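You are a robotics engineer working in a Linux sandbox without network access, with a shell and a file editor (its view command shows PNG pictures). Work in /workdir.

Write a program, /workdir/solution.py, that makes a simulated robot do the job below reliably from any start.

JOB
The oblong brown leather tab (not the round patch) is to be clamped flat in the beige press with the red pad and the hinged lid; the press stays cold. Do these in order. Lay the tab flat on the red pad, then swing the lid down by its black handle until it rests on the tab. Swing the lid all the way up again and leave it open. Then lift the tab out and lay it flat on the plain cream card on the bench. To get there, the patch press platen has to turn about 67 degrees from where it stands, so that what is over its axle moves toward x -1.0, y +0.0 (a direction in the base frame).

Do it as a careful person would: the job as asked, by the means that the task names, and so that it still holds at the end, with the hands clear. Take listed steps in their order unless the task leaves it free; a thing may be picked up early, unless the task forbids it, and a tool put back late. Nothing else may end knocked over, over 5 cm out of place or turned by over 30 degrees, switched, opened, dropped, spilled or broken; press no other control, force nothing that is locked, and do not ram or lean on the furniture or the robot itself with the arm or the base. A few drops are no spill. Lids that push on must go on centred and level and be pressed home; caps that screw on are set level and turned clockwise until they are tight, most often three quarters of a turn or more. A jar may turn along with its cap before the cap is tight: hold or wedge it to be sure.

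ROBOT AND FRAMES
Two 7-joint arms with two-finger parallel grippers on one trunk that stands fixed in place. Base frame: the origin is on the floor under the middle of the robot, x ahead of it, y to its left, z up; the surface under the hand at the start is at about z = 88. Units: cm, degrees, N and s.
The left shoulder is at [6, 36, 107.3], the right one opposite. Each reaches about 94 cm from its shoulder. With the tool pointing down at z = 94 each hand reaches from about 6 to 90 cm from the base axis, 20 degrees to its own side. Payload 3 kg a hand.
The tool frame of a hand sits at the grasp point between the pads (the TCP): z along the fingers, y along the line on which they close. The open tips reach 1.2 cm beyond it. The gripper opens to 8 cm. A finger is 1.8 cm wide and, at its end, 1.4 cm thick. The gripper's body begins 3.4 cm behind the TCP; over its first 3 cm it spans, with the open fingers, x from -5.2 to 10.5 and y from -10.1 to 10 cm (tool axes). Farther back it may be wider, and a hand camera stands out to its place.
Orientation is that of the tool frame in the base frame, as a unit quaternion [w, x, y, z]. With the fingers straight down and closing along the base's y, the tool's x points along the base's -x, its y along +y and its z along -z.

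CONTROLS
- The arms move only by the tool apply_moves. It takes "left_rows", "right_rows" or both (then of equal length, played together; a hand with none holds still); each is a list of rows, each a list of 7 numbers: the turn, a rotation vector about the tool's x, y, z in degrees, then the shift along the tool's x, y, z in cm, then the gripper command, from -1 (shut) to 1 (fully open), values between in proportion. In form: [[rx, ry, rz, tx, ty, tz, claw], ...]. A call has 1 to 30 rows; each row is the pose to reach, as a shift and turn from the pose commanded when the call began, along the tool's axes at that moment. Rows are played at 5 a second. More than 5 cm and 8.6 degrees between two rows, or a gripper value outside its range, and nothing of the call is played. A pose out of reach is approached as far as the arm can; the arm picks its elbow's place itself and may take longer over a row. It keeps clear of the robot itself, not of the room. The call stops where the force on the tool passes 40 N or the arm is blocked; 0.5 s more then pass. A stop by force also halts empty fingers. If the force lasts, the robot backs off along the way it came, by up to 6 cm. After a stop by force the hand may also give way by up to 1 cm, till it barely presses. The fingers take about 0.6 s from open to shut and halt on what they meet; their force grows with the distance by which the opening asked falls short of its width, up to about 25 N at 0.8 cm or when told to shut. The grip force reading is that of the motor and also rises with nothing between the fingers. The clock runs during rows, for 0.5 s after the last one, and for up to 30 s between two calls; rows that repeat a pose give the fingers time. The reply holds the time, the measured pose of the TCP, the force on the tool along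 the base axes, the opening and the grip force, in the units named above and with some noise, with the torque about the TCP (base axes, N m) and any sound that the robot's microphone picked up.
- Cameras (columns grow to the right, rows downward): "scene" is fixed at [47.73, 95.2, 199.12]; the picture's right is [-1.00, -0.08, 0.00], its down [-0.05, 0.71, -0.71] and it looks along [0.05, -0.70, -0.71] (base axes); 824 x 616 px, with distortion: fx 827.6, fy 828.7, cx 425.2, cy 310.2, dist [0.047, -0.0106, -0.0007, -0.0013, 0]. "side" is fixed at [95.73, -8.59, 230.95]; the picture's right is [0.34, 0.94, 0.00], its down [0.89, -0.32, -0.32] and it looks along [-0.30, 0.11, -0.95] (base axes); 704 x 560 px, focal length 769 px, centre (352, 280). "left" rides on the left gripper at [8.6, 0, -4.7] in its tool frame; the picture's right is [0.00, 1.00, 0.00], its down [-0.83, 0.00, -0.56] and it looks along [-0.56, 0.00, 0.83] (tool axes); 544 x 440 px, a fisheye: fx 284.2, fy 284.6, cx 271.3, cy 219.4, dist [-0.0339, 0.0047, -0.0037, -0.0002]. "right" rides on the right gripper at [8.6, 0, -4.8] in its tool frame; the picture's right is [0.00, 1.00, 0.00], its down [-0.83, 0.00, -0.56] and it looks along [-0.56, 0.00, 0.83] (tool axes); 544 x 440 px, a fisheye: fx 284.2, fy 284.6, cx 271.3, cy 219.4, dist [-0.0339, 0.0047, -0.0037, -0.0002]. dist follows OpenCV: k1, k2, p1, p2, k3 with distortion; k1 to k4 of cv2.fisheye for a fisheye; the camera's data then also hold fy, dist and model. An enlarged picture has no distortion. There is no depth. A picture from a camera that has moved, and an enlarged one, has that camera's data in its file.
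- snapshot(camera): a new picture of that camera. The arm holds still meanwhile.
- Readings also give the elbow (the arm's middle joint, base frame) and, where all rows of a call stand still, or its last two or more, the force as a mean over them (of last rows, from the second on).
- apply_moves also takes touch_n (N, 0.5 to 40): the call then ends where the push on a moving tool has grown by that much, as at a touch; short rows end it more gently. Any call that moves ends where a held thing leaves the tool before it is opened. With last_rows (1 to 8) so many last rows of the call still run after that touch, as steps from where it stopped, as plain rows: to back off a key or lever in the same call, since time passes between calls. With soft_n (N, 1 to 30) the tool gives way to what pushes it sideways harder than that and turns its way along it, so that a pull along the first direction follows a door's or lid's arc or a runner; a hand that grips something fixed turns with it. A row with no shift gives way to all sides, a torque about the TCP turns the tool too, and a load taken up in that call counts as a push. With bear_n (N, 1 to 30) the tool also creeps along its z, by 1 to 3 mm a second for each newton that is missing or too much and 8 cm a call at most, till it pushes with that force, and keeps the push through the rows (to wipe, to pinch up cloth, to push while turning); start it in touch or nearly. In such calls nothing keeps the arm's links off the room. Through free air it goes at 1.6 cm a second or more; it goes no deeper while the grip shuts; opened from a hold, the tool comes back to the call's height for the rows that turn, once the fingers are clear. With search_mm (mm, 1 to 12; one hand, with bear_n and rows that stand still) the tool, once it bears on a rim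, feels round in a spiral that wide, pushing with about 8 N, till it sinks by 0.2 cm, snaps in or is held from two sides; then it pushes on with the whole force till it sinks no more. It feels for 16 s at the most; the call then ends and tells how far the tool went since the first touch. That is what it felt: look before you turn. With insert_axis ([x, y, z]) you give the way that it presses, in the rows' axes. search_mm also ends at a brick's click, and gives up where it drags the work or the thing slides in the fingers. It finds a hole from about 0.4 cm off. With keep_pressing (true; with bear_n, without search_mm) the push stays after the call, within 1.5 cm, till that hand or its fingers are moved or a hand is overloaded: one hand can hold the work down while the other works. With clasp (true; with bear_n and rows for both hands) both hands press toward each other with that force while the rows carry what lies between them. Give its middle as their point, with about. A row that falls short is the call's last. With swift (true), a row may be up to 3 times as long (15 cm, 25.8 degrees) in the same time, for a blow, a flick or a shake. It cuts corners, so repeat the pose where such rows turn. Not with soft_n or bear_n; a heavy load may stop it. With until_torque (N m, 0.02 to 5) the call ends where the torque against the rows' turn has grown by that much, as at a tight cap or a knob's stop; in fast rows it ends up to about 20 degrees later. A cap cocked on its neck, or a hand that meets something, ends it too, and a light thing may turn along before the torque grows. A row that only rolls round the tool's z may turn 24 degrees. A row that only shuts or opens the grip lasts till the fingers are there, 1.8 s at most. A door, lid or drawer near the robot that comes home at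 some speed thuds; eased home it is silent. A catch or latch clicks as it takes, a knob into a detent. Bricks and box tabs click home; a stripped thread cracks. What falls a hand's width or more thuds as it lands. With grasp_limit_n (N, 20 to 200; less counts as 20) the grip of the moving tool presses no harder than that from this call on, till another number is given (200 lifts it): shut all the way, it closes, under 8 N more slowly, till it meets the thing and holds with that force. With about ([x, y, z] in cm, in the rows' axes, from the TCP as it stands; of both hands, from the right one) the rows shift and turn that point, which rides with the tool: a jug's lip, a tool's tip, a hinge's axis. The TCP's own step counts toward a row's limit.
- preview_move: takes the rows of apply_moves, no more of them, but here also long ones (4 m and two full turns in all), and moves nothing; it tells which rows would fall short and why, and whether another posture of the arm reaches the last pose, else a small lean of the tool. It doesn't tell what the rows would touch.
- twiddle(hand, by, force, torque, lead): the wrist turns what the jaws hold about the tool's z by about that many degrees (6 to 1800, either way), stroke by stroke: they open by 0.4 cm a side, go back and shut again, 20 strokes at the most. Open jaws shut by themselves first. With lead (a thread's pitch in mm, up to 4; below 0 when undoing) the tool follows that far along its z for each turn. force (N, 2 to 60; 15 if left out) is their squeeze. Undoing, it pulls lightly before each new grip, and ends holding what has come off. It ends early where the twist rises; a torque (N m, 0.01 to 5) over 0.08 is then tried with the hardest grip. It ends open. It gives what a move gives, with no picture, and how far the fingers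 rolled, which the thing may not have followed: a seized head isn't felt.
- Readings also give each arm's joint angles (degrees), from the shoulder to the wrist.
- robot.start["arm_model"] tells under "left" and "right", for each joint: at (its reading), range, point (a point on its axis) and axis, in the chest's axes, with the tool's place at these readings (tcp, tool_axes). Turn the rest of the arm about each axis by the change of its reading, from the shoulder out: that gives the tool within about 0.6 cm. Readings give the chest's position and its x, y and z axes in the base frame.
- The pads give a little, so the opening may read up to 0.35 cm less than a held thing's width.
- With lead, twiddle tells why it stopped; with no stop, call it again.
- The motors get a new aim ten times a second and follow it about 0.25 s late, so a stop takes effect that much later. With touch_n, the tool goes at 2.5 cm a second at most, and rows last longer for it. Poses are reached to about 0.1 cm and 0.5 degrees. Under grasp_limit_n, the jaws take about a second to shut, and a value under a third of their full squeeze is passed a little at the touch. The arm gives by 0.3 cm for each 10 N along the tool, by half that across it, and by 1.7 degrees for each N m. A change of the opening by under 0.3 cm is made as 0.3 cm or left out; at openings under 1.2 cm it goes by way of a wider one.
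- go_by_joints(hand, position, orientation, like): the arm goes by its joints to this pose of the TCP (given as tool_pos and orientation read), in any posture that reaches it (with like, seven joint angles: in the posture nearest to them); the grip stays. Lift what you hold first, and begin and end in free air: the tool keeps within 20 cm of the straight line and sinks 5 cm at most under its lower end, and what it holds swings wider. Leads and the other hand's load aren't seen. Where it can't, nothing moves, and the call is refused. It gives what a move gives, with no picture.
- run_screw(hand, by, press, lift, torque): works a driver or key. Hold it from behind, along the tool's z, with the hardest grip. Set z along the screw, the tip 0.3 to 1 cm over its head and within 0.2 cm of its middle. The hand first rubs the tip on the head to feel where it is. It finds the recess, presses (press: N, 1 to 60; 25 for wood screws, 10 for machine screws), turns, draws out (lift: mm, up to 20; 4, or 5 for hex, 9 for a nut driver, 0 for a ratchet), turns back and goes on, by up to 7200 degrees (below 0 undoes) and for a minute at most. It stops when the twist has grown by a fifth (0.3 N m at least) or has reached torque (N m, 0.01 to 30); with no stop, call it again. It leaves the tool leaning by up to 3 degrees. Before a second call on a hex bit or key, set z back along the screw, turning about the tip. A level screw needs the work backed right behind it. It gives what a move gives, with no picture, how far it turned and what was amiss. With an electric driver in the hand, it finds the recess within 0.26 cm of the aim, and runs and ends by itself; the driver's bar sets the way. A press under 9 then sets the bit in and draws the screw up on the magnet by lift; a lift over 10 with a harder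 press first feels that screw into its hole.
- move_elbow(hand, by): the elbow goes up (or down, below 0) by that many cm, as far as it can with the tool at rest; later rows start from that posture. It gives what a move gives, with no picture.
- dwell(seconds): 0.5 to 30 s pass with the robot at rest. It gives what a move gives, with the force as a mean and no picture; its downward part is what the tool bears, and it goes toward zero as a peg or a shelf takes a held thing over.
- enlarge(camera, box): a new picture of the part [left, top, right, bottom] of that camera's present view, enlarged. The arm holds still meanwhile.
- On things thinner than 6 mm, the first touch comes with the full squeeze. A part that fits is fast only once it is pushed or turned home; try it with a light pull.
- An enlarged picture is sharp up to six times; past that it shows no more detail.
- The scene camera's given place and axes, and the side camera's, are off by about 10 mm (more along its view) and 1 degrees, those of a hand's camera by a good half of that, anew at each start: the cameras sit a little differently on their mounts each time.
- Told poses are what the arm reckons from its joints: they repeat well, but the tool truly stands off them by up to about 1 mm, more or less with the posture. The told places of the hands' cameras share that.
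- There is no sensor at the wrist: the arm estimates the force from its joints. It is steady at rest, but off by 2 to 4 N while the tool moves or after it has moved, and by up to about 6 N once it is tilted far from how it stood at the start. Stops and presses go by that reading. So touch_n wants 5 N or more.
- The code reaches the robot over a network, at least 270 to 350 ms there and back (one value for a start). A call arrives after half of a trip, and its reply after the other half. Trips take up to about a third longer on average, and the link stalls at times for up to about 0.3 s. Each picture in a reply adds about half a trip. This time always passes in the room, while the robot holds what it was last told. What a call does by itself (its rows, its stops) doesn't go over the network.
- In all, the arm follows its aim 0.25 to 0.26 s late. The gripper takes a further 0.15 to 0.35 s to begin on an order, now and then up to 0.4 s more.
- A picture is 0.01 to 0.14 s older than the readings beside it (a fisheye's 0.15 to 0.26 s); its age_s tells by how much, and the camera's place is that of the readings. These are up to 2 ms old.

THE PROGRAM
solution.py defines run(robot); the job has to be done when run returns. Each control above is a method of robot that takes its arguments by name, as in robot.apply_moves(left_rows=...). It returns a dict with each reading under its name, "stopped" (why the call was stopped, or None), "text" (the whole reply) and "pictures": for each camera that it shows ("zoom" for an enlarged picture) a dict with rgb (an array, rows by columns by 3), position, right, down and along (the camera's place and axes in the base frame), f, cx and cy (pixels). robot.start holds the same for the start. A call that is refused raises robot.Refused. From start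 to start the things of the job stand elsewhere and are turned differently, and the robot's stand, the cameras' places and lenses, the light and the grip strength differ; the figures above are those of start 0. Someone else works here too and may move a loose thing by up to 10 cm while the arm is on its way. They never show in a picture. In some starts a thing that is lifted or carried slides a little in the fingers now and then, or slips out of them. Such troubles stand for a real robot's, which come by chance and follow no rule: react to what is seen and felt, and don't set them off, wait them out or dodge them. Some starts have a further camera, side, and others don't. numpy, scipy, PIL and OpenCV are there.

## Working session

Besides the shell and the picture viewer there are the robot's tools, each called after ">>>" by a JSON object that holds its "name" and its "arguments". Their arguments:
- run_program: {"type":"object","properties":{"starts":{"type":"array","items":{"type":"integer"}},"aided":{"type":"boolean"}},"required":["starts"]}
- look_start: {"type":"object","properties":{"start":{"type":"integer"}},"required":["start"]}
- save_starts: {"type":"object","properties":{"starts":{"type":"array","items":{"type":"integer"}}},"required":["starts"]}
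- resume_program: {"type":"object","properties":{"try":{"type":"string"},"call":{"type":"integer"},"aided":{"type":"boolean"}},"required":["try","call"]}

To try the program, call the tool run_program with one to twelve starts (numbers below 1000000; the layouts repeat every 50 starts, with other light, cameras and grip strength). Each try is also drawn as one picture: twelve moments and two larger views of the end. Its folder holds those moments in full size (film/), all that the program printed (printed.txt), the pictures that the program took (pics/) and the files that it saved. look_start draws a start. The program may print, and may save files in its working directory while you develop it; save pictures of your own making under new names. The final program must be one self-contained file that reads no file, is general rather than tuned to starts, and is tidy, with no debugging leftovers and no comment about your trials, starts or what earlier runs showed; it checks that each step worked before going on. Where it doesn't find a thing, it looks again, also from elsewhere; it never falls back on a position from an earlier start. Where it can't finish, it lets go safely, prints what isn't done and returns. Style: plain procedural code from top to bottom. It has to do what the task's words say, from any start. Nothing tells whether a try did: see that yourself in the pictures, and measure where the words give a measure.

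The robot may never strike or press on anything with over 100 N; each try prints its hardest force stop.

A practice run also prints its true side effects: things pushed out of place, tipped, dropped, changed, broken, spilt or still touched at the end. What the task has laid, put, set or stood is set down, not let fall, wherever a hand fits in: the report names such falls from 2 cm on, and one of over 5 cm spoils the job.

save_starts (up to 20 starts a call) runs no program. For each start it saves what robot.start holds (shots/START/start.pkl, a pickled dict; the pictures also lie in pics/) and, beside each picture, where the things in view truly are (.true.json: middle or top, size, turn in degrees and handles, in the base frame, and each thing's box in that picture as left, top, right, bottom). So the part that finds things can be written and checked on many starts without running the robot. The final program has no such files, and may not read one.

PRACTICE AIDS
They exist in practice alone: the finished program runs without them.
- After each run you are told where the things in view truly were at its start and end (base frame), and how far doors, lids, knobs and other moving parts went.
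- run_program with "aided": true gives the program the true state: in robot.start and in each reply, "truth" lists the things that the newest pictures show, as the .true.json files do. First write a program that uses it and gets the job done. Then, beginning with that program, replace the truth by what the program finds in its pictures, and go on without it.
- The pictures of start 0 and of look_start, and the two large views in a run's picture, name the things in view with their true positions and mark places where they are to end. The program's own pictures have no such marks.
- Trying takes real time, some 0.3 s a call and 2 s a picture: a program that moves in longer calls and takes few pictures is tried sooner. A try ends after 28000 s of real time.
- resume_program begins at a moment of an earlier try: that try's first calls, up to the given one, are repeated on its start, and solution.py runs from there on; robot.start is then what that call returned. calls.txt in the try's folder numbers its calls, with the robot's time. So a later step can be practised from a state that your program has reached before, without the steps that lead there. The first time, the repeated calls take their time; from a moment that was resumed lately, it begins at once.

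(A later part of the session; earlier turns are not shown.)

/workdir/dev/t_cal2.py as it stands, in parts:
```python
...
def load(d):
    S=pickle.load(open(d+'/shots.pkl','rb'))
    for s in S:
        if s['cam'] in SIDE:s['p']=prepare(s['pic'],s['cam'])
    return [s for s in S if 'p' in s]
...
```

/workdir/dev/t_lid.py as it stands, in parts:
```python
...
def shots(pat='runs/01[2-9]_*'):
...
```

```bash
cd /workdir && sed -n 78,125p runs/033_start6103/calls.txt | cut -c1-170; echo; awk '{printf "%s ", $0; if (NR%3==0) print ""}' <(cut -c1-48 runs/033_start6515/calls.txt | sed -n 36,260p) | cut -c1-160 | head -80
```

```text
78 105.5 s preview_move
79 107.3 s apply_moves
80 108.6 s dwell
81 108.8 s snapshot
82 109.6 s preview_move
83 113.0 s apply_moves
84 113.3 s preview_move
85 118.2 s apply_moves
86 119.5 s dwell
87 119.8 s snapshot
88 123.7 s apply_moves
89 125.1 s apply_moves
90 130.5 s apply_moves
91 131.7 s apply_moves
92 135.5 s apply_moves
93 137.3 s dwell
94 138.9 s apply_moves
95 141.1 s apply_moves
96 144.7 s apply_moves
97 146.9 s apply_moves
98 152.3 s apply_moves
99 153.5 s apply_moves
100 156.9 s apply_moves
101 158.8 s dwell
102 161.1 s apply_moves
103 163.4 s apply_moves
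104 163.7 s preview_move
105 165.2 s apply_moves
106 166.5 s dwell
107 166.8 s snapshot
108 167.4 s preview_move
109 172.3 s apply_moves
110 172.7 s preview_move
111 176.5 s apply_moves
112 177.8 s dwell
113 178.1 s snapshot
114 178.6 s preview_move
115 180.3 s apply_moves
116 181.6 s dwell
117 181.9 s snapshot
118 182.7 s preview_move
119 185.5 s apply_moves
120 186.8 s dwell
121 187.1 s snapshot
122 189.8 s apply_moves
123 191.1 s dwell
124 191.3 s snapshot
125 192.7 s apply_moves

36 49.0 s snapshot 37 49.8 s preview_move 38 50.6 s preview_move 
39 52.7 s apply_moves 40 54.0 s dwell 41 54.4 s snapshot 
42 55.0 s preview_move 43 58.5 s apply_moves 44 59.8 s dwell 
45 60.1 s snapshot 46 61.6 s preview_move 47 64.9 s apply_moves 
48 66.2 s dwell 49 66.6 s snapshot 50 67.2 s preview_move 
51 70.6 s apply_moves 52 72.0 s dwell 53 72.3 s snapshot 
54 73.3 s preview_move 55 78.7 s apply_moves 56 80.2 s apply_moves 
57 81.6 s dwell 58 81.9 s snapshot 59 83.8 s apply_moves 
60 85.1 s dwell 61 85.4 s snapshot 62 86.9 s apply_moves 
63 88.2 s dwell 64 91.3 s apply_moves 65 92.4 s apply_moves 
66 94.8 s apply_moves 67 95.8 s apply_moves 68 96.3 s preview_move 
69 99.0 s apply_moves 70 100.3 s apply_moves 71 101.6 s apply_moves 
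72 102.0 s preview_move 73 103.4 s apply_moves 74 104.8 s dwell 
75 105.1 s snapshot 76 105.7 s preview_move 77 108.0 s apply_moves 
78 109.3 s dwell 79 109.6 s snapshot 80 110.4 s preview_move 
81 113.7 s apply_moves 82 115.0 s dwell 83 115.3 s snapshot 
84 117.3 s apply_moves 85 118.7 s dwell 86 119.1 s snapshot 
87 120.6 s apply_moves 88 121.9 s dwell 89 125.3 s apply_moves 
90 127.6 s apply_moves 91 129.4 s apply_moves 92 130.6 s apply_moves 
93 131.2 s preview_move 94 135.4 s apply_moves 95 136.7 s dwell 
96 137.1 s snapshot 97 137.7 s preview_move 98 141.2 s apply_moves 
99 142.6 s dwell 100 142.9 s snapshot 101 143.8 s preview_move 
102 146.0 s apply_moves 103 147.4 s dwell 104 147.7 s snapshot 
105 149.8 s apply_moves 106 151.1 s dwell 107 151.4 s snapshot 
108 152.7 s apply_moves 109 154.0 s dwell 110 156.5 s apply_moves 
111 157.5 s apply_moves 112 158.9 s dwell 113 160.9 s apply_moves 
114 162.0 s apply_moves 115 163.3 s dwell 116 165.6 s apply_moves 
117 166.6 s apply_moves 118 167.9 s apply_moves 119 168.3 s preview_move 
120 172.7 s apply_moves 121 174.0 s dwell 122 174.3 s snapshot 
123 174.9 s preview_move 124 178.5 s apply_moves 125 179.8 s dwell 
126 180.2 s snapshot 127 181.0 s preview_move 128 182.8 s apply_moves 
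129 184.2 s dwell 130 184.5 s snapshot 131 186.5 s apply_moves 
132 187.8 s dwell 133 188.2 s snapshot 134 189.7 s apply_moves 
135 191.0 s dwell 136 193.4 s apply_moves 137 194.5 s apply_moves 
138 195.8 s dwell 139 197.9 s apply_moves 140 199.0 s apply_moves 
141 200.3 s dwell 142 202.5 s apply_moves 143 203.5 s apply_moves 
144 204.8 s apply_moves 145 205.3 s preview_move 146 209.1 s apply_moves 
147 210.5 s dwell 148 210.8 s snapshot 149 211.4 s preview_move 
150 214.8 s apply_moves 151 216.2 s dwell 152 216.5 s snapshot 
153 217.4 s preview_move 154 222.8 s apply_moves 155 224.3 s apply_moves 
156 225.6 s dwell 157 225.9 s snapshot 158 228.0 s apply_moves 
159 229.4 s apply_moves 160 230.7 s dwell 161 234.4 s apply_moves 
162 236.6 s apply_moves 163 237.6 s apply_moves 164 238.2 s preview_move 
165 240.2 s apply_moves 166 241.2 s apply_moves 167 242.5 s dwell 
168 245.8 s apply_moves 169 246.8 s apply_moves 170 248.5 s apply_moves 
171 249.7 s apply_moves 172 250.1 s preview_move 173 251.6 s apply_moves 
174 252.9 s dwell 175 253.2 s snapshot 176 253.8 s preview_move 
177 255.7 s apply_moves 178 257.1 s dwell 179 257.4 s snapshot 
180 258.3 s preview_move 181 261.9 s apply_moves 182 262.3 s preview_move 
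183 266.7 s apply_moves 184 268.1 s dwell 185 268.4 s snapshot 
186 272.5 s apply_moves 187 274.1 s apply_moves 188 279.6 s apply_moves 
189 280.8 s apply_moves 190 284.4 s apply_moves 191 286.3 s dwell 
192 287.9 s apply_moves 193 290.4 s apply_moves 194 294.0 s apply_moves 
195 295.6 s apply_moves 196 301.1 s apply_moves 197 302.4 s apply_moves 
198 306.0 s apply_moves 199 307.9 s dwell 200 309.3 s apply_moves 
201 311.9 s apply_moves 202 312.2 s preview_move 203 313.8 s apply_moves 
204 315.1 s dwell 205 315.5 s snapshot 206 316.1 s preview_move 
207 320.6 s apply_moves 208 321.0 s preview_move 209 324.9 s apply_moves 
210 326.2 s dwell 211 326.6 s snapshot 212 327.1 s preview_move 
213 329.0 s apply_moves 214 330.4 s dwell 215 330.7 s snapshot 
216 331.6 s preview_move 217 333.6 s apply_moves 218 335.0 s dwell 
219 335.3 s snapshot 220 337.4 s apply_moves 221 338.7 s dwell 
222 339.0 s snapshot 223 340.5 s apply_moves 224 341.8 s dwell 
225 345.1 s apply_moves 226 347.5 s apply_moves 227 348.5 s apply_moves 
228 349.0 s preview_move 229 354.4 s apply_moves 230 355.9 s apply_moves 
231 357.2 s dwell 232 357.5 s snapshot 233 358.1 s preview_move 
234 359.4 s apply_moves 235 360.4 s apply_moves 236 361.7 s dwell 
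237 364.0 s apply_moves 238 365.1 s apply_moves 239 366.7 s apply_moves 
240 367.9 s apply_moves 241 368.5 s preview_move 242 372.8 s apply_moves 
243 374.1 s dwell 244 374.4 s snapshot 245 375.1 s preview_move 
246 378.6 s apply_moves 247 379.9 s dwell 248 380.3 s snapshot 
249 382.2 s dwell 250 382.5 s snapshot 251 383.0 s preview_move 
252 388.1 s apply_moves 
```

View /workdir/runs/033_start6515/film.png

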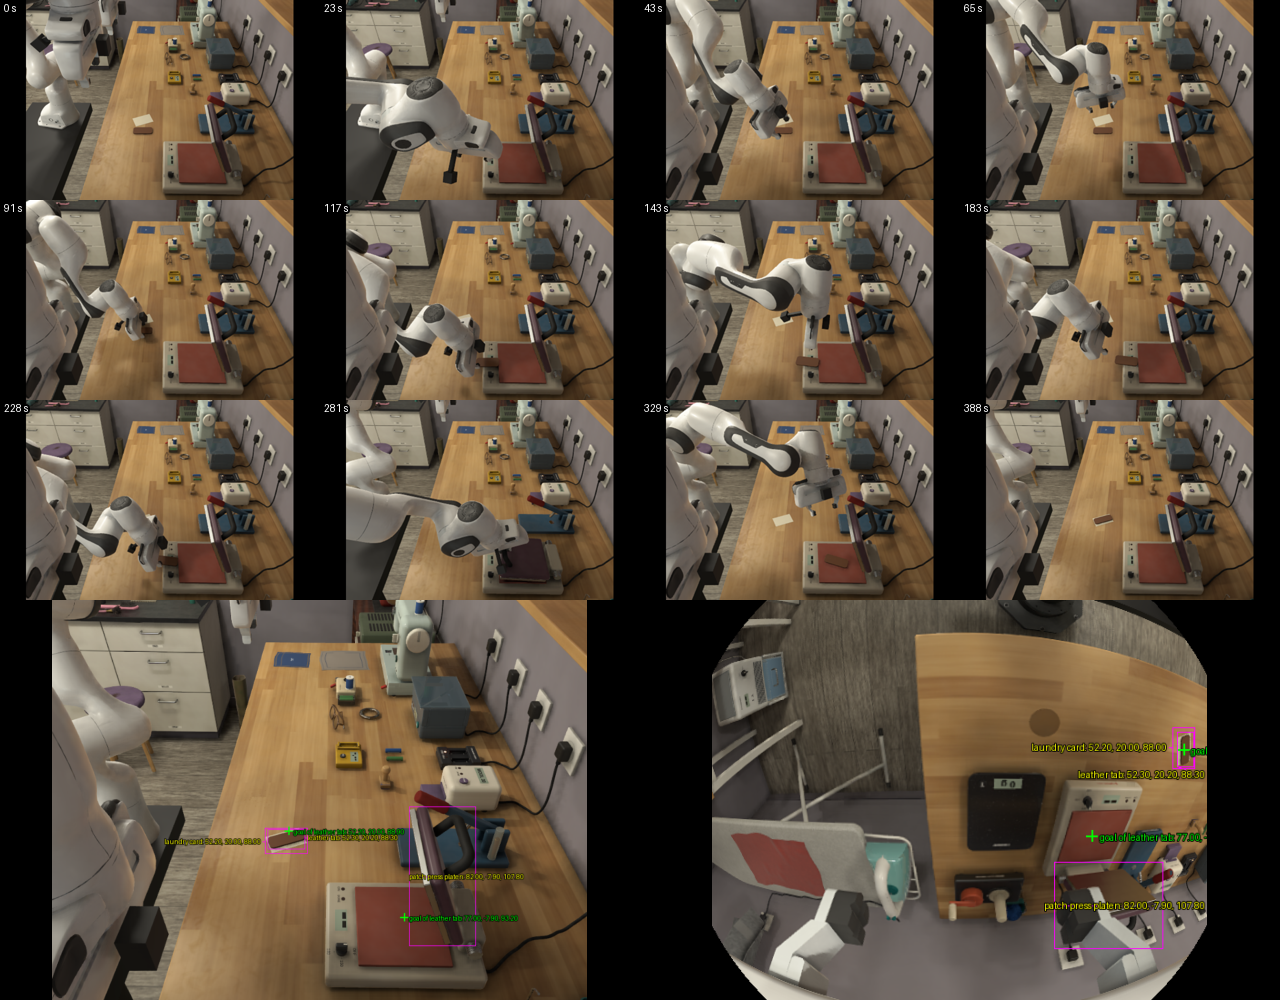

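```bash
cd /workdir && ls runs/033_start6515/pics | grep png | tr '\n' ' '; python3 - <<'E'
import glob
from PIL import Image,ImageDraw
fs=sorted(glob.glob('runs/033_start6515/pics/*left.png'))
print(len(fs))
E
```

```text
000_left.png 000_right.png 000_scene.png 000_side.png 007_right.png 012_right.png 017_right.png 022_right.png 029_left.png 034_left.png 039_left.png 044_left.png 050_left.png 055_left.png 060_left.png 065_left.png 071_left.png 075_left.png 092_left.png 096_left.png 101_left.png 105_left.png 117_left.png 122_left.png 126_left.png 130_left.png 147_left.png 151_left.png 156_left.png 159_left.png 176_left.png 181_left.png 186_left.png 207_left.png 211_left.png 218_right.png 241_right.png 247_left.png 252_left.png 256_left.png 259_left.png 270_left.png 283_left.png 287_left.png 289_left.png 36
```

```bash
cd /workdir && python3 - <<'E'
from PIL import Image,ImageDraw
ns=[92,96,101,105,117,122,126,130,147,151,156,159]
W=Image.new('RGB',(4*400,3*324))
for i,n in enumerate(ns):
    im=Image.open(f'runs/033_start6515/pics/{n:03d}_left.png').resize((400,324));ImageDraw.Draw(im).text((4,4),str(n),fill='yellow');W.paste(im,(i%4*400,i//4*324))
W.save('dev/m6515.png')
E
```

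```text
(no output)
```

View /workdir/dev/m6515.png

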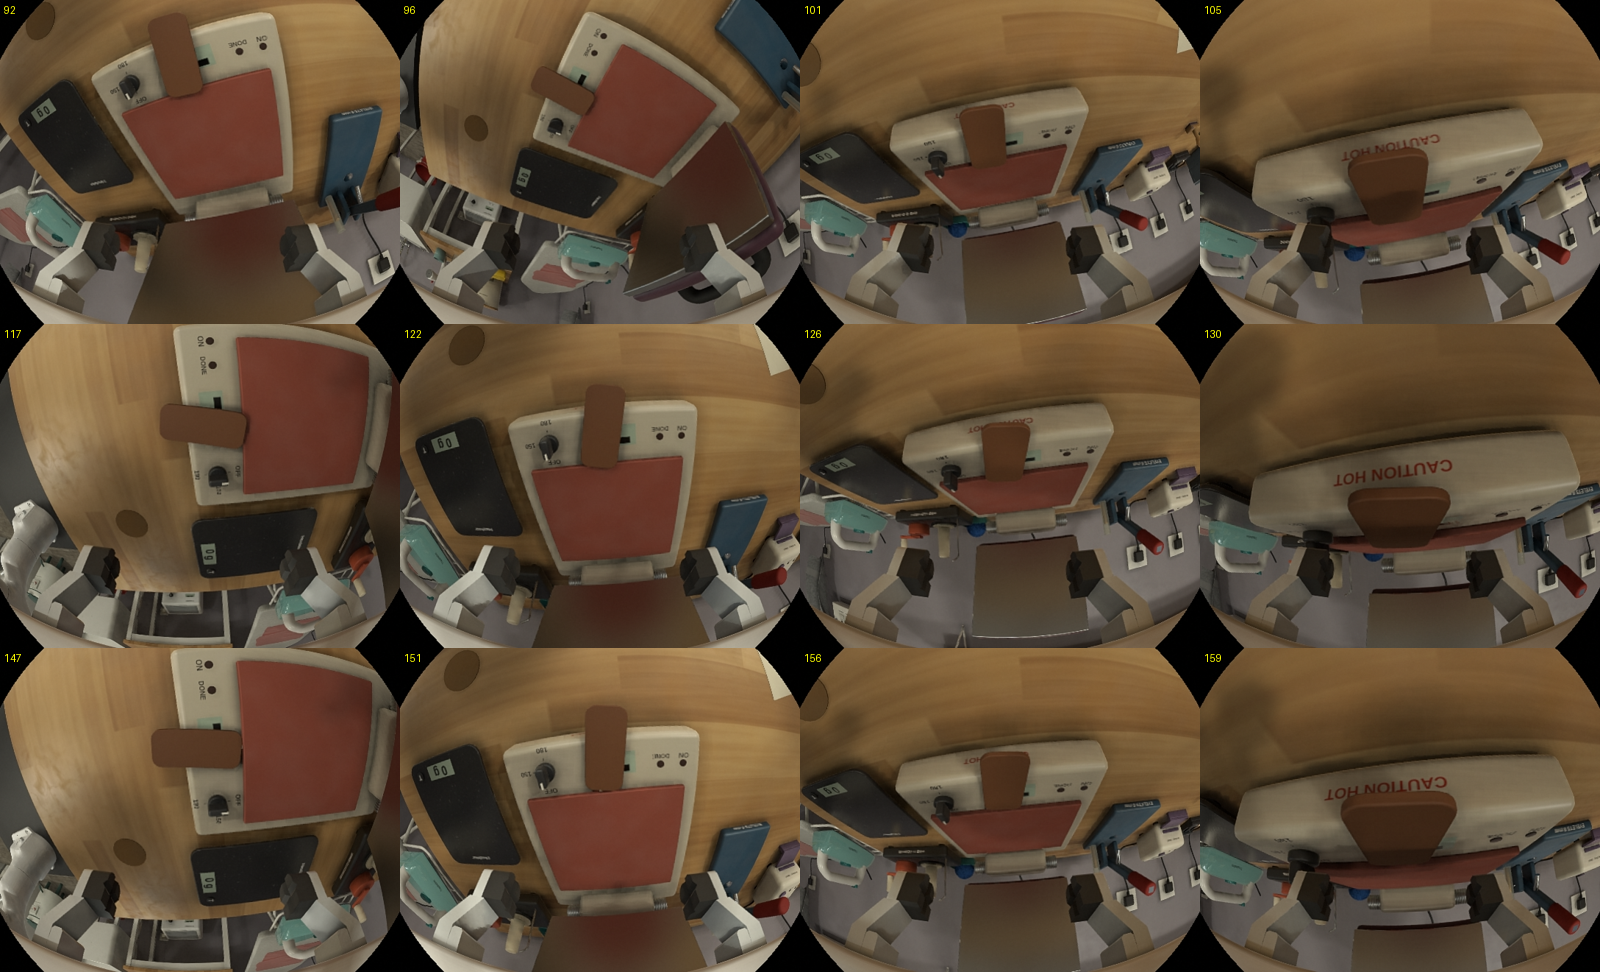

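```bash
cd /workdir && cat dev/harness.py | head -80; cat dev/main.py dev/harness.py > solution.py
```

```text
# ---- development harness ----
import pickle as _pk, time as _tm, traceback as _tb
np.set_printoptions(precision=2, suppress=True, linewidth=220)
_L = []; _S = []; _T = {}; _N = [0]
def _log(*a): _L.append(' '.join(str(x) for x in a))
def _truth():
    t = _T.get('leather tab'); l = _T.get('patch press platen'); c = _T.get('laundry card')
    return (f"tab {t['centre']} y{t['yaw']} t{t['tilt']} " if t else '') + (f"lid {l['now']} " if l else '') + (f"card {c['centre'][:2]} y{c['yaw']}" if c else '')
class _P:
    def __init__(s, r): s.r = r; s.start = r.start; s.Refused = r.Refused
    def __getattr__(s, n):
        def f(**k):
            o = getattr(s.r, n)(**k); _N[0] += 1
            tr = o.get('truth')
            if tr is not None:
                _T.update({t['name']: t for t in (tr['things'] if isinstance(tr, dict) else tr)})
            if n == 'apply_moves':
                h = 'left' if 'left_rows' in k else 'right'; rows = k[h + '_rows']
                p0, R0 = pose(h); err = np.linalg.norm(p0 + R0 @ rows[-1][3:6] - o[h + '_tool_pos'])
                _log(f"   #{_N[0]} t{o['t']} {h[0]} n{len(rows)}", 'T' if 'touch_n' in k else '', o[h + '_tool_pos'], f'e{err:.2f}', 'F', o[h + '_force'], 'w', o[h + '_grip_width'], 'q', [round(x) for x in o[h + '_joint angles']], (o['stopped'] or '')[-70:][:40], '|', _truth())
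            if n == 'dwell' and k['seconds'] > .6: _log('   dwell', o['right_tool_pos'], o['right_force'], o['left_force'], _truth())
            if n == 'preview_move' and 'every row is in reach' not in o['text']: _log('   preview:', o['text'][:260].replace('\n', ' '))
            if n == 'snapshot':
                _S.append(dict(tag=_D[-1] if _D else '', cam=k['camera'], pic=o['pictures'][k['camera']], truth=list(_T.values()), known=dict(known), mount=dict(mount), tones=dict(tones))); _log(f'   #{_N[0]} snap', len(_S) - 1)
            return o
        return f
_D = []
def _wrap(n, show=lambda r: r, args=lambda a: ''):
    g = globals()[n]
    def f(*a, **k):
        _D.append(n); t0 = _tm.process_time()
        try: r = g(*a, **k)
        finally: _D.pop()
        _log(n, args(a), '->', show(r), f'({_tm.process_time() - t0:.1f}s)'); return r
    globals()[n] = f
for _n in ('pick_up', 'plan_bar_grip', 'see_lid', 'slide_clear', 'measure_press', 'look_at_lid', 'shows_card', 'lies_on'): _wrap(_n)
_wrap('touch_down', lambda r: r, lambda a: f"dz {pose(a[1])[0][2] - a[2][0][2]:.2f}")
for _n in ('locate', 'put_down', 'look_closely', 'lay_tab'): _wrap(_n, args=lambda a: a[1])
_wrap('lower_lid', args=lambda a: round(known['lid'], 1)); _wrap('raise_lid')
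_wrap('close_in', lambda r: r is not None); _wrap('pull_lid', args=lambda a: a[2]); _wrap('fit'); _wrap('search')
_wrap('choose', lambda r: r[0] and (np.round(r[0]['work'][0], 1), np.round(angles('left', *r[0]['work'])), r[0].get('hold', ''), len(r[1])))
_run = run
def run(robot):
    try:
        tr = robot.start.get('truth')
        if tr: _T.update({t['name']: t for t in (tr['things'] if isinstance(tr, dict) else tr)})
        _run(_P(robot))
    except Exception: print(_tb.format_exc()[-900:])
    finally:
        open('log.txt', 'w').write('\n'.join(_L) + '\n'); _pk.dump(_S, open('shots.pkl', 'wb'))
        print('t', now['t'], 'picks', sum(l.startswith('pick_up') for l in _L), 'pulls', sum(l.startswith('pull_lid') for l in _L), 'slides', sum(l.startswith('slide_clear') for l in _L), 'lost', sum('left the tool' in l or 'thing left' in l for l in _L), 'unseen', sum(l.startswith('look_closely') and 'None' in l for l in _L))
```

>>> {"name": "run_program", "arguments": {"starts": [6515,6103], "aided": true}}

```text
start 6515: the program ran to its end; ended at 249 s after 156 calls; force stops 0; side effects: none; picture: runs/034_start6515/film.png
truly, at the start (base frame, cm): leather tab middle [52.8, 12.7, 88.2], turned -178.0 degrees; patch press pad top [77.0, -7.9, 93.2], turned -90.0 degrees; patch press platen middle [81.9, -7.9, 107.8], turned to 69.6 degrees (shut 0.0, open 70.0); laundry card middle [52.2, 20.0, 88.0], turned -157.0 degrees
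truly, at the end (base frame, cm): leather tab middle [52.2, 20.1, 88.3], turned 23.0 degrees; patch press pad top [77.0, -7.9, 93.2], turned -90.0 degrees; patch press platen middle [82.0, -7.9, 107.8], turned to 69.9 degrees (shut 0.0, open 70.0); laundry card middle [52.2, 20.0, 88.0], turned -157.0 degrees
truly, parts that move: patch press platen turns from 0 (shut) to 70 (open) degrees: 69.6 at the start, 2.5 to 70 on the way, 69.9 at the end; patch press heat dial turns from 0 (shut) to 180 (open) degrees: 0 at the start, 0 to 0 on the way, 0 at the end; kitchen scale tare button slides from 0 (shut) to 2 (open) mm: -0 at the start, -0 to -0 on the way, -0 at the end; eyelet press lever turns from 0 (shut) to 28 (open) degrees: -0 at the start, -0 to -0 on the way, -0 at the end; battery tester test button slides from 0 (shut) to 3 (open) mm: -0 at the start, -0 to -0 on the way, -0 at the end; yarn winder turning plate turns from 0 (shut) to 360 (open) degrees: -0 at the start, -0 to -0 on the way, -0 at the end; label printer print button slides from 0 (shut) to 3 (open) mm: -0 at the start, -0 to -0 on the way, -0 at the end; yarn winder crank turns from 0 (shut) to 360 (open) degrees: -0 at the start, -0 to -0 on the way, -0 at the end
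The tab was clamped and lies on the card; the press is open.
t 248.6 picks 2 pulls 2 slides 0 lost 0 unseen 0

start 6103: the program ran to its end; ended at 232 s after 153 calls; force stops 0; side effects: none; picture: runs/034_start6103/film.png
truly, at the start (base frame, cm): leather tab middle [44.9, 19.6, 88.2], turned -76.0 degrees; patch press pad top [82.0, -2.9, 93.2], turned -90.0 degrees; patch press platen middle [86.9, -2.9, 107.8], turned to 69.6 degrees (shut 0.0, open 70.0); laundry card middle [55.5, 7.3, 88.0], turned 6.0 degrees
truly, at the end (base frame, cm): leather tab middle [55.4, 7.2, 88.3], turned 7.0 degrees; patch press pad top [82.0, -2.9, 93.2], turned -90.0 degrees; patch press platen middle [87.0, -2.9, 107.8], turned to 69.9 degrees (shut 0.0, open 70.0); laundry card middle [55.5, 7.3, 88.0], turned 6.0 degrees
truly, parts that move: patch press platen turns from 0 (shut) to 70 (open) degrees: 69.6 at the start, 2.4 to 70 on the way, 69.9 at the end; patch press heat dial turns from 0 (shut) to 180 (open) degrees: 0 at the start, 0 to 0 on the way, 0 at the end; kitchen scale tare button slides from 0 (shut) to 2 (open) mm: -0 at the start, -0 to -0 on the way, -0 at the end; eyelet press lever turns from 0 (shut) to 28 (open) degrees: -0 at the start, -0 to -0 on the way, -0 at the end; yarn winder turning plate turns from 0 (shut) to 360 (open) degrees: -0 at the start, -0 to -0 on the way, -0 at the end; label printer print button slides from 0 (shut) to 3 (open) mm: -0 at the start, -0 to -0 on the way, -0 at the end; yarn winder crank turns from 0 (shut) to 360 (open) degrees: -0 at the start, -0 to -0 on the way, -0 at the end
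The tab was clamped and lies on the card; the press is open.
t 231.7 picks 2 pulls 2 slides 0 lost 0 unseen 0
```

```bash
cd /workdir && cat dev/mkres.py; grep -n -E "plan_bar| r n|see_lid|dwell|pull_lid" runs/034_start6103/log.txt | tail -26 | cut -c1-175
```

```text
# mkres.py run 'python body' : solution.py that restores what the run knew at its last picture and then runs the body
import sys,pickle,numpy as np
S=pickle.load(open(f'runs/{sys.argv[1]}/shots.pkl','rb'));s=S[int(sys.argv[3]) if len(sys.argv)>3 else -1]
lit=lambda d:'{'+', '.join(f"{k!r}: "+(f"np.array({np.asarray(v).tolist()})" if np.ndim(v) else repr(float(v))) for k,v in d.items())+'}'
body='\n'.join('    '+l for l in sys.argv[2].strip('\n').split('\n'))
open('solution.py','w').write(open('dev/main.py').read()+f"\n\ndef run(robot):\n    now.update(robot.start); known.update({lit(s['known'])}); mount.update({lit(s['mount'])}); tones.update({lit(s['tones'])})\n{body}\n"+open('dev/harness.py').read())
15:   #16 t20.1 r n13  [65.67, -18.12, 115.15] e0.09 F [1.7, -1.5, -0.5] w 8.01 q [-3, 0, 19, 112, 3, 48, -57]  | tab [44.9, 19.6, 88.2] y-76.0 t0 lid 69.6 card [55.5, 7.3] y6
18:   #20 t25.7 r n14  [44.96, -41.96, 132.24] e0.25 F [1.7, 0.0, -0.2] w 8.01 q [-20, -26, 8, 108, 3, 98, -12]  | tab [44.9, 19.6, 88.2] y-76.0 t0 lid 69.6 card [55.5, 7.3] y
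33:plan_bar_grip  -> ('right', 42, 10, 0.7) (0.1s)
103:   #85 t116.5 r n20  [84.87, -5.66, 122.1] e0.08 F [1.0, -0.5, -2.4] w 3.19 q [3, 38, 29, 62, -32, 43, -58]  | tab [80.6, -2.8, 93.4] y-20.0 t0 lid 69.6 card [55.5, 7.3] y
105:see_lid  -> 69.70000000000006 (0.2s)
107:   #88 t122.0 r n11 T [89.3, -4.43, 117.25] e0.38 F [-0.3, -2.7, 5.1] w 3.14 q [10, 54, 27, 41, -33, 47, -62]  | tab [80.6, -2.8, 93.4] y-20.0 t0 lid 69.6 card [55.5, 7.3]
108:   #89 t123.6 r n2  [89.38, -4.41, 117.02] e0.24 F [-2.2, -3.8, 0.4] w 1.79 q [10, 54, 26, 40, -32, 48, -62]  | tab [80.6, -2.8, 93.4] y-20.0 t0 lid 69.9 card [55.5, 7.3] 
109:   #90 t129.0 r n23  [76.08, -4.42, 104.98] e0.20 F [2.2, -2.3, 0.8] w 1.79 q [-3, 32, 32, 93, -32, 32, -49]  | tab [80.6, -2.8, 93.4] y-20.0 t0 lid 12.5 card [55.5, 7.3] 
110:   #91 t130.2 r n2  [75.27, -4.44, 102.87] e0.65 F [0.0, -3.0, -4.7] w 1.79 q [-3, 32, 32, 94, -31, 32, -49]  | tab [80.6, -2.8, 93.4] y-20.0 t0 lid 5.3 card [55.5, 7.3] y
111:   #92 t134.5 r n16 T [75.03, -4.43, 102.0] e1.23 F [2.9, -2.4, -0.5] w 1.79 q [-3, 33, 32, 95, -31, 32, -49] ommanded pose now lies on the row's line | tab [80.7, -2.8, 9
112:   dwell [75.04, -4.43, 102.02] [0.9, -3.1, -0.9] [1.3, 1.2, 0.9] tab [80.7, -2.8, 93.5] y-20.0 t1 lid 2.4 card [55.5, 7.3] y6.0
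113:   #94 t137.9 r n2  [74.98, -4.34, 101.97] e0.11 F [1.0, -0.1, -0.1] w 2.38 q [-3, 33, 32, 94, -30, 33, -50]  | tab [80.6, -2.8, 93.5] y-20.0 t1 lid 2.9 card [55.5, 7.3] y
114:   #95 t140.1 r n7  [72.08, -5.58, 108.2] e0.02 F [0.6, -0.1, -1.4] w 2.38 q [-8, 23, 37, 100, -24, 36, -53]  | tab [80.6, -2.8, 93.5] y-20.0 t1 lid 2.9 card [55.5, 7.3] y
115:pull_lid 2.6 -> True (0.1s)
117:   #96 t143.7 r n10 T [75.08, -4.39, 102.08] e0.06 F [0.7, -1.4, -0.1] w 3.19 q [-3, 33, 32, 94, -30, 32, -50]  | tab [80.6, -2.8, 93.5] y-20.0 t1 lid 2.9 card [55.5, 7.3]
118:   #97 t145.3 r n2  [75.09, -4.4, 101.98] e0.10 F [0.1, -1.8, -0.4] w 1.79 q [-2, 32, 31, 95, -31, 32, -49]  | tab [80.7, -2.8, 93.5] y-20.0 t1 lid 2.6 card [55.5, 7.3] y6
119:   #98 t150.7 r n23  [86.17, -4.39, 116.18] e0.36 F [-10.5, -2.4, -2.1] w 1.79 q [5, 44, 28, 59, -32, 43, -57]  | tab [80.6, -2.8, 93.4] y-20.0 t0 lid 59.7 card [55.5, 7.3
120:   #99 t151.9 r n2  [88.02, -4.39, 116.73] e0.21 F [-6.8, -2.0, -0.6] w 1.79 q [8, 49, 27, 50, -33, 44, -59]  | tab [80.6, -2.8, 93.4] y-20.0 t0 lid 65.7 card [55.5, 7.3] 
121:   #100 t155.3 r n21 T [89.45, -4.42, 116.96] e1.31 F [-2.4, -4.4, -3.6] w 1.79 q [10, 54, 27, 41, -33, 47, -62] ommanded pose now lies on the row's line | tab [80.6, -2.8
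122:   dwell [89.45, -4.41, 116.96] [-2.5, -4.4, -3.1] [2.0, 1.6, 0.8] tab [80.6, -2.8, 93.4] y-20.0 t0 lid 70.0 card [55.5, 7.3] y6.0
123:   #102 t159.2 r n2  [89.45, -4.41, 116.96] e0.01 F [0.3, -2.6, -0.3] w 2.38 q [10, 54, 27, 41, -33, 47, -62]  | tab [80.6, -2.8, 93.4] y-20.0 t0 lid 70.0 card [55.5, 7.3]
124:   #103 t161.5 r n7  [84.9, -5.62, 122.08] e0.06 F [0.8, -2.4, 1.4] w 2.38 q [4, 38, 29, 62, -31, 43, -58]  | tab [80.6, -2.8, 93.4] y-20.0 t0 lid 70.0 card [55.5, 7.3] y6
125:pull_lid 70.0 -> True (0.1s)
127:   #105 t163.3 r n1  [84.88, -5.71, 122.0] e0.06 F [0.3, -1.4, -0.7] w 3.19 q [4, 38, 29, 62, -32, 43, -58]  | tab [80.6, -2.8, 93.4] y-20.0 t0 lid 70.0 card [55.5, 7.3] y
129:see_lid  -> 70.10000000000007 (0.2s)
133:   #109 t170.3 r n20  [45.09, -42.18, 131.84] e0.26 F [-0.2, -0.1, -1.2] w 8.01 q [-19, -26, 7, 108, 3, 97, -12]  | tab [80.6, -2.8, 93.4] y-20.0 t0 lid 70.0 card [55.5, 7
```

```bash
cd /workdir && python3 - <<'E'
import pickle
S=pickle.load(open('runs/034_start6515/shots.pkl','rb'))
for i,s in enumerate(S[8:18],8):print(i,s['tag'],list(s['known']))
E
python3 dev/mkres.py 034_start6515 "known['tab'] = np.r_[pose('left')[0] - 4.2 * UP, 0, 0, 0]
lay_tab(robot, 'pad')" 13
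```

```text
8 look_closely ['press', 'lid']
9 look_closely ['press', 'lid']
10 look_closely ['press', 'lid', 'card']
11 look_closely ['press', 'lid', 'card']
12 close_in ['press', 'lid', 'card', 'tab']
13 close_in ['press', 'lid', 'card', 'tab']
14 look_closely ['press', 'lid', 'card', 'tab']
15 look_closely ['press', 'lid', 'card', 'tab']
16 look_at_lid ['press', 'lid', 'card', 'tab']
17 look_at_lid ['press', 'lid', 'card', 'tab']
```

>>> {"name": "resume_program", "arguments": {"try": "033_start6515", "call": 71, "aided": true}}

```text
start 6515: the program ran to its end; ended at 288 s after 131 calls; force stops 0; side effects: none; picture: runs/035_start6515/film.png
truly, at the start (base frame, cm): leather tab middle [52.8, 12.7, 88.2], turned -178.0 degrees; patch press pad top [77.0, -7.9, 93.2], turned -90.0 degrees; patch press platen middle [81.9, -7.9, 107.8], turned to 69.6 degrees (shut 0.0, open 70.0); laundry card middle [52.2, 20.0, 88.0], turned -157.0 degrees
truly, at the end (base frame, cm): leather tab middle [75.1, -7.7, 93.4], turned 160.0 degrees; patch press pad top [77.0, -7.9, 93.2], turned -90.0 degrees; patch press platen middle [81.8, -7.9, 107.7], turned to 69.1 degrees (shut 0.0, open 70.0); laundry card middle [52.2, 20.0, 88.0], turned -157.0 degrees; patch press middle [77.0, -7.9, 92.5], turned -90.0 degrees; patch press heat dial middle [65.5, -13.9, 93.6], turned to 0.0 degrees (shut 0.0, open 180.0); eyelet press lever middle [90.5, 17.0, 100.5], turned to -0.0 degrees (shut 0.0, open 28.0); eyelet press middle [92.2, 17.0, 93.5], turned -90.0 degrees; kitchen scale middle [71.7, -32.0, 88.9], turned -90.0 degrees; patch press cord middle [106.1, -9.3, 94.1]; iron-on patch middle [50.0, -25.0, 88.1], turned 90.0 degrees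; label printer print button middle [97.5, 33.2, 96.8], slid to -0.0 (shut 0.0, open 0.3)
truly, parts that move: patch press platen turns from 0 (shut) to 70 (open) degrees: 69.6 at the start, 69.1 to 69.6 on the way, 69.1 at the end; patch press heat dial turns from 0 (shut) to 180 (open) degrees: 0 at the start, 0 to 0 on the way, 0 at the end; kitchen scale tare button slides from 0 (shut) to 2 (open) mm: -0 at the start, -0 to -0 on the way, -0 at the end; eyelet press lever turns from 0 (shut) to 28 (open) degrees: -0 at the start, -0 to -0 on the way, -0 at the end; battery tester test button slides from 0 (shut) to 3 (open) mm: -0 at the start, -0 to -0 on the way, -0 at the end; yarn winder turning plate turns from 0 (shut) to 360 (open) degrees: -0 at the start, -0 to -0 on the way, -0 at the end; label printer print button slides from 0 (shut) to 3 (open) mm: -0 at the start, -0 to -0 on the way, -0 at the end
t 286.1 picks 5 pulls 0 slides 0 lost 0 unseen 0
```

```bash
cd /workdir && grep -v -E "^search|snap|^fit" runs/035_start6515/log.txt | sed -E 's/ q \[[^]]*\]//; s/ lid.*//; s/array//g' | cut -c1-165 | head -110
```

```text
choose  -> (([ 68.6,  -6.7, 110.8]), ([-19.,   8.,   0.]), '', 3) (0.1s)
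   #2 t103.5 l n3  [68.63, -6.71, 110.84] e0.07 F [0.7, 0.6, -1.3] w 7.99  | tab [64.4, -7.6, 93.0] y173.0 t7
choose  -> (([ 67.9,  -3.6, 116.1]), ([-64.,   8.,   0.]), '', 7) (0.0s)
   #6 t108.0 l n7  [67.87, -3.53, 116.09] e0.08 F [1.3, -0.2, -0.6] w 7.99  | tab [64.3, -8.3, 93.0] y176.0 t7
look_closely tab -> [ 64.17  -7.91  93.41 173.69   0.6   -9.56] (0.5s)
locate tab -> [ 64.17  -7.91  93.41 173.69   0.6   -9.56] (0.5s)
choose  -> (([61.8, -7.8, 94.5]), ([-11.,  27.,  11.]), (27, -2.4), 12) (0.0s)
   #10 t113.7 l n12  [55.76, -7.79, 104.62] e0.11 F [1.7, 2.7, 1.0] w 6.5  | tab [64.3, -8.3, 93.0] y176.0 t7
   #13 t117.4 l n5  [60.79, -8.24, 96.91] e0.14 F [0.6, 1.6, -0.4] w 6.5  | tab [64.3, -8.3, 93.0] y176.0 t7
close_in  -> True (0.1s)
   #16 t120.5 l n1  [60.97, -8.22, 95.5] e0.14 F [0.7, 1.0, 0.7] w 6.5  | tab [64.3, -8.3, 93.0] y176.0 t7
   #18 t125.3 l n13 T [60.73, -8.22, 94.2] e0.13 F [1.8, 2.0, -0.1] w 6.5  | tab [64.3, -8.3, 93.0] y176.0 t7
touch_down dz -0.32 -> True (0.0s)
   #19 t127.5 l n2  [60.74, -8.21, 94.2] e0.01 F [1.7, 1.8, -0.1] w 0.0  | tab [64.4, -7.2, 92.9] y162.0 t7
   #20 t129.4 l n2  [60.74, -8.21, 94.2] e0.00 F [1.8, 1.9, -0.1] w 6.5  | tab [64.4, -7.4, 92.9] y166.0 t7
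   #21 t130.6 l n2  [60.76, -8.23, 96.22] e0.03 F [0.5, 2.0, -1.3] w 6.5  | tab [64.3, -7.5, 92.9] y167.0 t7
pick_up  -> None (0.2s)
choose  -> (([ 64. ,  -9.5, 109.2]), ([-97.,  -2.,   0.]), '', 17) (0.1s)
   #23 t135.4 l n17  [63.93, -9.43, 109.23] e0.11 F [0.9, 0.8, -1.6] w 7.99  | tab [64.3, -7.8, 92.9] y168.0 t7
choose  -> (([ 65.8,  -8.1, 109.2]), ([-7., -2.,  0.]), '', 13) (0.1s)
   #27 t141.1 l n13  [65.83, -8.12, 109.17] e0.08 F [-0.1, 0.1, -1.4] w 7.99  | tab [64.3, -7.8, 92.9] y168.0 t7
look_closely tab -> [ 64.19  -7.72  92.53 168.44   7.85  -3.86] (0.6s)
locate tab -> [ 64.19  -7.72  92.53 168.44   7.85  -3.86] (0.6s)
choose  -> (([61.7, -7.3, 93.3]), ([-14.,  35.,   5.]), (27, -2.4), 7) (0.0s)
   #31 t145.8 l n7  [55.63, -7.27, 103.42] e0.10 F [1.6, 2.4, -1.6] w 6.5  | tab [64.3, -7.8, 92.9] y168.0 t7
   #34 t149.5 l n5  [62.08, -7.4, 95.86] e0.04 F [0.1, 1.7, -0.4] w 6.5  | tab [64.3, -7.8, 92.9] y168.0 t7
close_in  -> True (0.1s)
   #37 t152.6 l n2  [62.15, -7.44, 94.27] e0.09 F [0.8, 2.9, -1.1] w 6.5  | tab [64.3, -7.8, 92.9] y168.0 t7
   #39 t156.4 l n13 T [62.11, -7.45, 93.79] e0.75 F [1.7, 2.5, 1.2] w 6.5 ommanded pose now lies on the row's line | tab [64.2, -7.8, 92.9] y169.0 t7
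   #40 t157.4 l n1  [62.1, -7.46, 94.08] e0.02 F [1.8, 2.7, -1.0] w 6.5  | tab [64.2, -7.9, 92.9] y169.0 t7
   #42 t160.8 l n11 T [62.11, -7.42, 93.8] e0.76 F [1.4, 2.2, 0.1] w 6.5 ommanded pose now lies on the row's line | tab [64.2, -7.9, 92.9] y169.0 t7
   #43 t161.8 l n1  [62.08, -7.44, 94.07] e0.05 F [1.3, 2.1, -1.2] w 6.5  | tab [64.2, -7.9, 92.9] y169.0 t7
   #45 t165.4 l n11 T [62.08, -7.34, 93.75] e0.71 F [1.7, 1.8, 0.4] w 6.5 ommanded pose now lies on the row's line | tab [64.1, -7.8, 92.9] y169.0 t7
   #46 t166.4 l n1  [62.09, -7.34, 94.04] e0.01 F [1.0, 3.5, -1.2] w 6.5  | tab [64.1, -7.7, 92.9] y170.0 t7
touch_down dz 0.70 -> False (0.0s)
   #47 t167.7 l n2  [62.12, -7.39, 96.05] e0.06 F [1.7, 2.2, -1.5] w 6.5  | tab [64.1, -7.5, 92.9] y170.0 t7
pick_up  -> None (0.2s)
choose  -> (([ 64. ,  -9.3, 108.4]), ([-97.,  -2.,   0.]), '', 17) (0.1s)
   #49 t172.4 l n17  [64.05, -9.2, 108.42] e0.16 F [0.6, 0.6, -0.7] w 7.99  | tab [63.9, -7.0, 92.7] y171.0 t0
choose  -> (([ 65.8,  -7.9, 108.4]), ([-7., -2.,  0.]), '', 13) (0.1s)
   #53 t178.2 l n13  [65.74, -7.96, 108.23] e0.15 F [1.1, 1.9, 0.1] w 7.99  | tab [63.9, -7.0, 92.7] y171.0 t0
look_closely tab -> [ 63.79  -6.96  92.31 171.88   2.4   -3.04] (0.6s)
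locate tab -> [ 63.79  -6.96  92.31 171.88   2.4   -3.04] (0.6s)
choose  -> (([62.5, -6.8, 93.4]), ([-10.,  29.,   3.]), (27, -1.2), 6) (0.0s)
   #57 t182.7 l n6  [56.59, -6.79, 103.52] e0.13 F [1.4, 2.0, -0.2] w 6.5  | tab [63.9, -7.0, 92.7] y171.0 t0
   #60 t186.4 l n5  [63.01, -6.98, 95.86] e0.07 F [1.1, 2.4, 0.9] w 6.5  | tab [63.9, -7.0, 92.7] y171.0 t0
close_in  -> True (0.1s)
   #63 t189.5 l n2  [63.1, -6.97, 94.29] e0.06 F [0.9, 2.2, 1.1] w 6.5  | tab [63.9, -7.0, 92.7] y171.0 t0
   #65 t193.1 l n12 T [63.02, -7.0, 94.06] e0.94 F [0.5, 2.4, 0.8] w 6.5 ommanded pose now lies on the row's line | tab [63.9, -7.0, 92.7] y171.0 t0
   #66 t194.1 l n1  [63.06, -6.98, 94.33] e0.05 F [1.7, 2.0, -0.7] w 6.5  | tab [63.9, -7.0, 92.7] y171.0 t0
   #68 t197.7 l n13 T [63.03, -7.02, 94.05] e0.93 F [1.3, 2.2, 1.0] w 6.5 ommanded pose now lies on the row's line | tab [63.9, -7.0, 92.7] y171.0 t0
   #69 t198.7 l n1  [63.03, -6.96, 94.39] e0.07 F [1.0, 1.6, -0.6] w 6.5  | tab [63.9, -7.0, 92.7] y171.0 t0
   #71 t202.1 l n13 T [63.08, -6.97, 94.11] e0.99 F [1.6, 2.2, 0.3] w 6.5 ommanded pose now lies on the row's line | tab [63.9, -7.0, 92.7] y171.0 t0
   #72 t203.1 l n1  [63.09, -6.95, 94.35] e0.06 F [1.9, 2.8, -1.7] w 6.5  | tab [63.9, -7.0, 92.7] y171.0 t0
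touch_down dz 0.93 -> False (0.0s)
   #73 t204.3 l n2  [63.09, -6.94, 96.4] e0.05 F [2.1, 2.0, -1.7] w 6.5  | tab [63.9, -7.0, 92.7] y171.0 t0
pick_up  -> None (0.2s)
choose  -> (([ 63.6,  -8.6, 108.1]), ([-97.,  -2.,   0.]), '', 17) (0.1s)
   #75 t209.1 l n17  [63.59, -8.69, 108.08] e0.13 F [0.8, 0.7, -1.2] w 7.99  | tab [63.9, -7.0, 92.7] y171.0 t0
choose  -> (([ 65.4,  -7.2, 108.1]), ([-7., -2.,  0.]), '', 13) (0.1s)
   #79 t214.8 l n13  [65.46, -7.16, 108.19] e0.07 F [0.9, 0.7, 0.1] w 7.99  | tab [63.9, -7.0, 92.7] y171.0 t0
look_closely tab -> [ 63.79  -6.99  92.38 171.85   2.35  -2.71] (0.6s)
locate tab -> [ 63.79  -6.99  92.38 171.85   2.35  -2.71] (0.6s)
choose  -> (([62.5, -6.9, 93.5]), ([-10.,  29.,   3.]), (27, -1.2), 6) (0.0s)
   #83 t219.4 l n6  [56.55, -6.82, 103.46] e0.05 F [1.9, 1.1, 0.1] w 6.5  | tab [63.9, -7.0, 92.7] y171.0 t0
   #86 t223.1 l n5  [62.98, -6.97, 96.01] e0.04 F [1.1, 1.9, -0.7] w 6.5  | tab [63.9, -7.0, 92.7] y171.0 t0
close_in  -> True (0.0s)
   #87 t224.4 l n2  [63.03, -6.94, 94.34] e0.05 F [1.2, 2.9, 0.8] w 6.5  | tab [63.9, -7.0, 92.7] y171.0 t0
   #89 t228.2 l n12 T [62.99, -6.98, 94.02] e0.83 F [2.7, 2.1, 0.3] w 6.5 ommanded pose now lies on the row's line | tab [63.9, -7.0, 92.7] y171.0 t0
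   #90 t229.2 l n1  [63.02, -6.97, 94.32] e0.03 F [1.4, 2.4, -1.3] w 6.5  | tab [63.9, -7.0, 92.7] y171.0 t0
   #92 t232.7 l n12 T [62.99, -7.0, 94.04] e0.85 F [0.7, 2.6, 0.2] w 6.5 ommanded pose now lies on the row's line | tab [63.9, -7.0, 92.7] y171.0 t0
   #93 t233.7 l n1  [63.02, -6.91, 94.28] e0.11 F [1.6, 1.4, -1.2] w 6.5  | tab [63.9, -7.0, 92.7] y171.0 t0
   #95 t237.0 l n11 T [63.01, -6.96, 94.05] e0.86 F [1.0, 1.7, 0.7] w 6.5 ommanded pose now lies on the row's line | tab [63.9, -7.0, 92.7] y171.0 t0
   #96 t238.0 l n1  [63.0, -6.94, 94.3] e0.05 F [1.2, 1.8, -1.0] w 6.5  | tab [63.9, -7.0, 92.7] y171.0 t0
touch_down dz 0.81 -> False (0.0s)
   #97 t239.3 l n2  [63.01, -6.96, 96.34] e0.05 F [0.4, 2.1, -1.0] w 6.5  | tab [63.9, -7.0, 92.7] y171.0 t0
pick_up  -> None (0.1s)
choose  -> (([ 63.6,  -8.6, 108.2]), ([-97.,  -2.,   0.]), '', 17) (0.1s)
   #99 t244.0 l n17  [63.68, -8.68, 108.15] e0.12 F [1.3, 0.8, -0.2] w 7.99  | tab [63.9, -7.0, 92.7] y171.0 t0
choose  -> (([ 65.4,  -7.2, 108.2]), ([-7., -2.,  0.]), '', 13) (0.1s)
   #103 t249.8 l n13  [65.44, -7.14, 108.26] e0.07 F [0.7, 0.3, 0.4] w 7.99  | tab [63.9, -7.0, 92.7] y171.0 t0
look_closely tab -> [ 63.76  -6.97  92.36 171.83   2.45  -2.82] (0.6s)
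locate tab -> [ 63.76  -6.97  92.36 171.83   2.45  -2.82] (0.6s)
choose  -> (([61.3, -6.7, 93.4]), ([-10.,  29.,   3.]), (27, -2.4), 6) (0.0s)
   #107 t254.3 l n6  [55.35, -6.59, 103.45] e0.10 F [1.8, 2.0, -0.3] w 6.5  | tab [63.9, -7.0, 92.7] y171.0 t0
   #110 t258.1 l n5  [61.81, -6.72, 95.84] e0.12 F [1.7, 2.1, 0.3] w 6.5  | tab [63.9, -7.0, 92.7] y171.0 t0
close_in  -> True (0.0s)
   #111 t259.3 l n2  [61.88, -6.87, 94.33] e0.11 F [0.8, 2.0, 1.4] w 6.5  | tab [63.9, -7.0, 92.7] y171.0 t0
   #113 t263.8 l n13 T [61.84, -6.79, 93.71] e0.60 F [0.9, 2.7, 1.3] w 6.5 ommanded pose now lies on the row's line | tab [63.9, -7.0, 92.7] y171.0 t0
touch_down dz 0.30 -> True (0.0s)
   #114 t265.4 l n2  [61.87, -6.82, 93.73] e0.05 F [0.5, 2.4, -0.1] w 3.93  | tab [63.9, -7.1, 92.8] y172.0 t0
   #115 t266.4 l n1  [61.87, -6.79, 95.16] e0.08 F [0.7, 2.3, -1.9] w 3.93  | tab [63.9, -7.1, 94.2] y172.0 t0
pick_up  -> (27, -2.4) (0.1s)
choose  -> (([73.3, -7. , 94.6]), ([-20.,  27.,   0.]), '', 5) (0.1s)
   #117 t268.7 l n5  [73.35, -7.02, 96.19] e0.11 F [1.1, 1.4, -1.2] w 3.93  | tab [75.2, -7.7, 95.1] y161.0 t3
   #118 t269.8 l n1  [73.26, -7.02, 95.43] e0.08 F [1.7, 1.4, 0.8] w 3.93  | tab [75.1, -7.7, 94.4] y161.0 t4
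   #120 t274.7 l n12 T [73.25, -7.0, 94.68] e0.39 F [1.0, 2.1, 1.0] w 3.89 ommanded pose now lies on the row's line | tab [75.1, -7.7, 93.7] y161.0 t3
touch_down dz 0.08 -> True (0.0s)
   #121 t275.7 l n1  [73.29, -7.0, 94.75] e0.09 F [1.6, 1.8, -0.7] w 3.89  | tab [75.1, -7.7, 93.7] y161.0 t3
   #122 t277.4 l n2  [73.3, -7.0, 94.77] e0.02 F [1.2, 1.1, -0.8] w 5.51  | tab [75.1, -7.7, 93.4] y160.0 t0
   #123 t278.6 l n2  [73.27, -7.07, 97.79] e0.08 F [1.1, 0.0, -1.2] w 5.51  | tab [75.1, -7.7, 93.4] y160.0 t0
put_down pad -> True (0.2s)
choose  -> (([ 70.1,  -4.4, 108. ]), ([-32.,  28.,   0.]), '', 3) (0.0s)
   #125 t281.3 l n3  [70.09, -4.42, 107.97] e0.05 F [1.1, 1.4, -0.6] w 7.99  | tab [75.1, -7.7, 93.4] y160.0 t0
choose  -> (([ 70.4,   1.8, 112. ]), ([-62.,  28.,   0.]), '', 5) (0.0s)
   #129 t286.1 l n5  [70.48, 2.0, 111.92] e0.16 F [1.0, -0.7, -1.7] w 7.99  | tab [75.1, -7.7, 93.4] y160.0 t0
look_closely tab -> [ 74.89  -7.6   93.44 160.39  -0.    -0.  ] (0.5s)
locate tab -> [ 74.89  -7.6   93.44 160.39  -0.    -0.  ] (0.5s)
lies_on  -> True (0.0s)
lay_tab pad -> None (4.3s)
```

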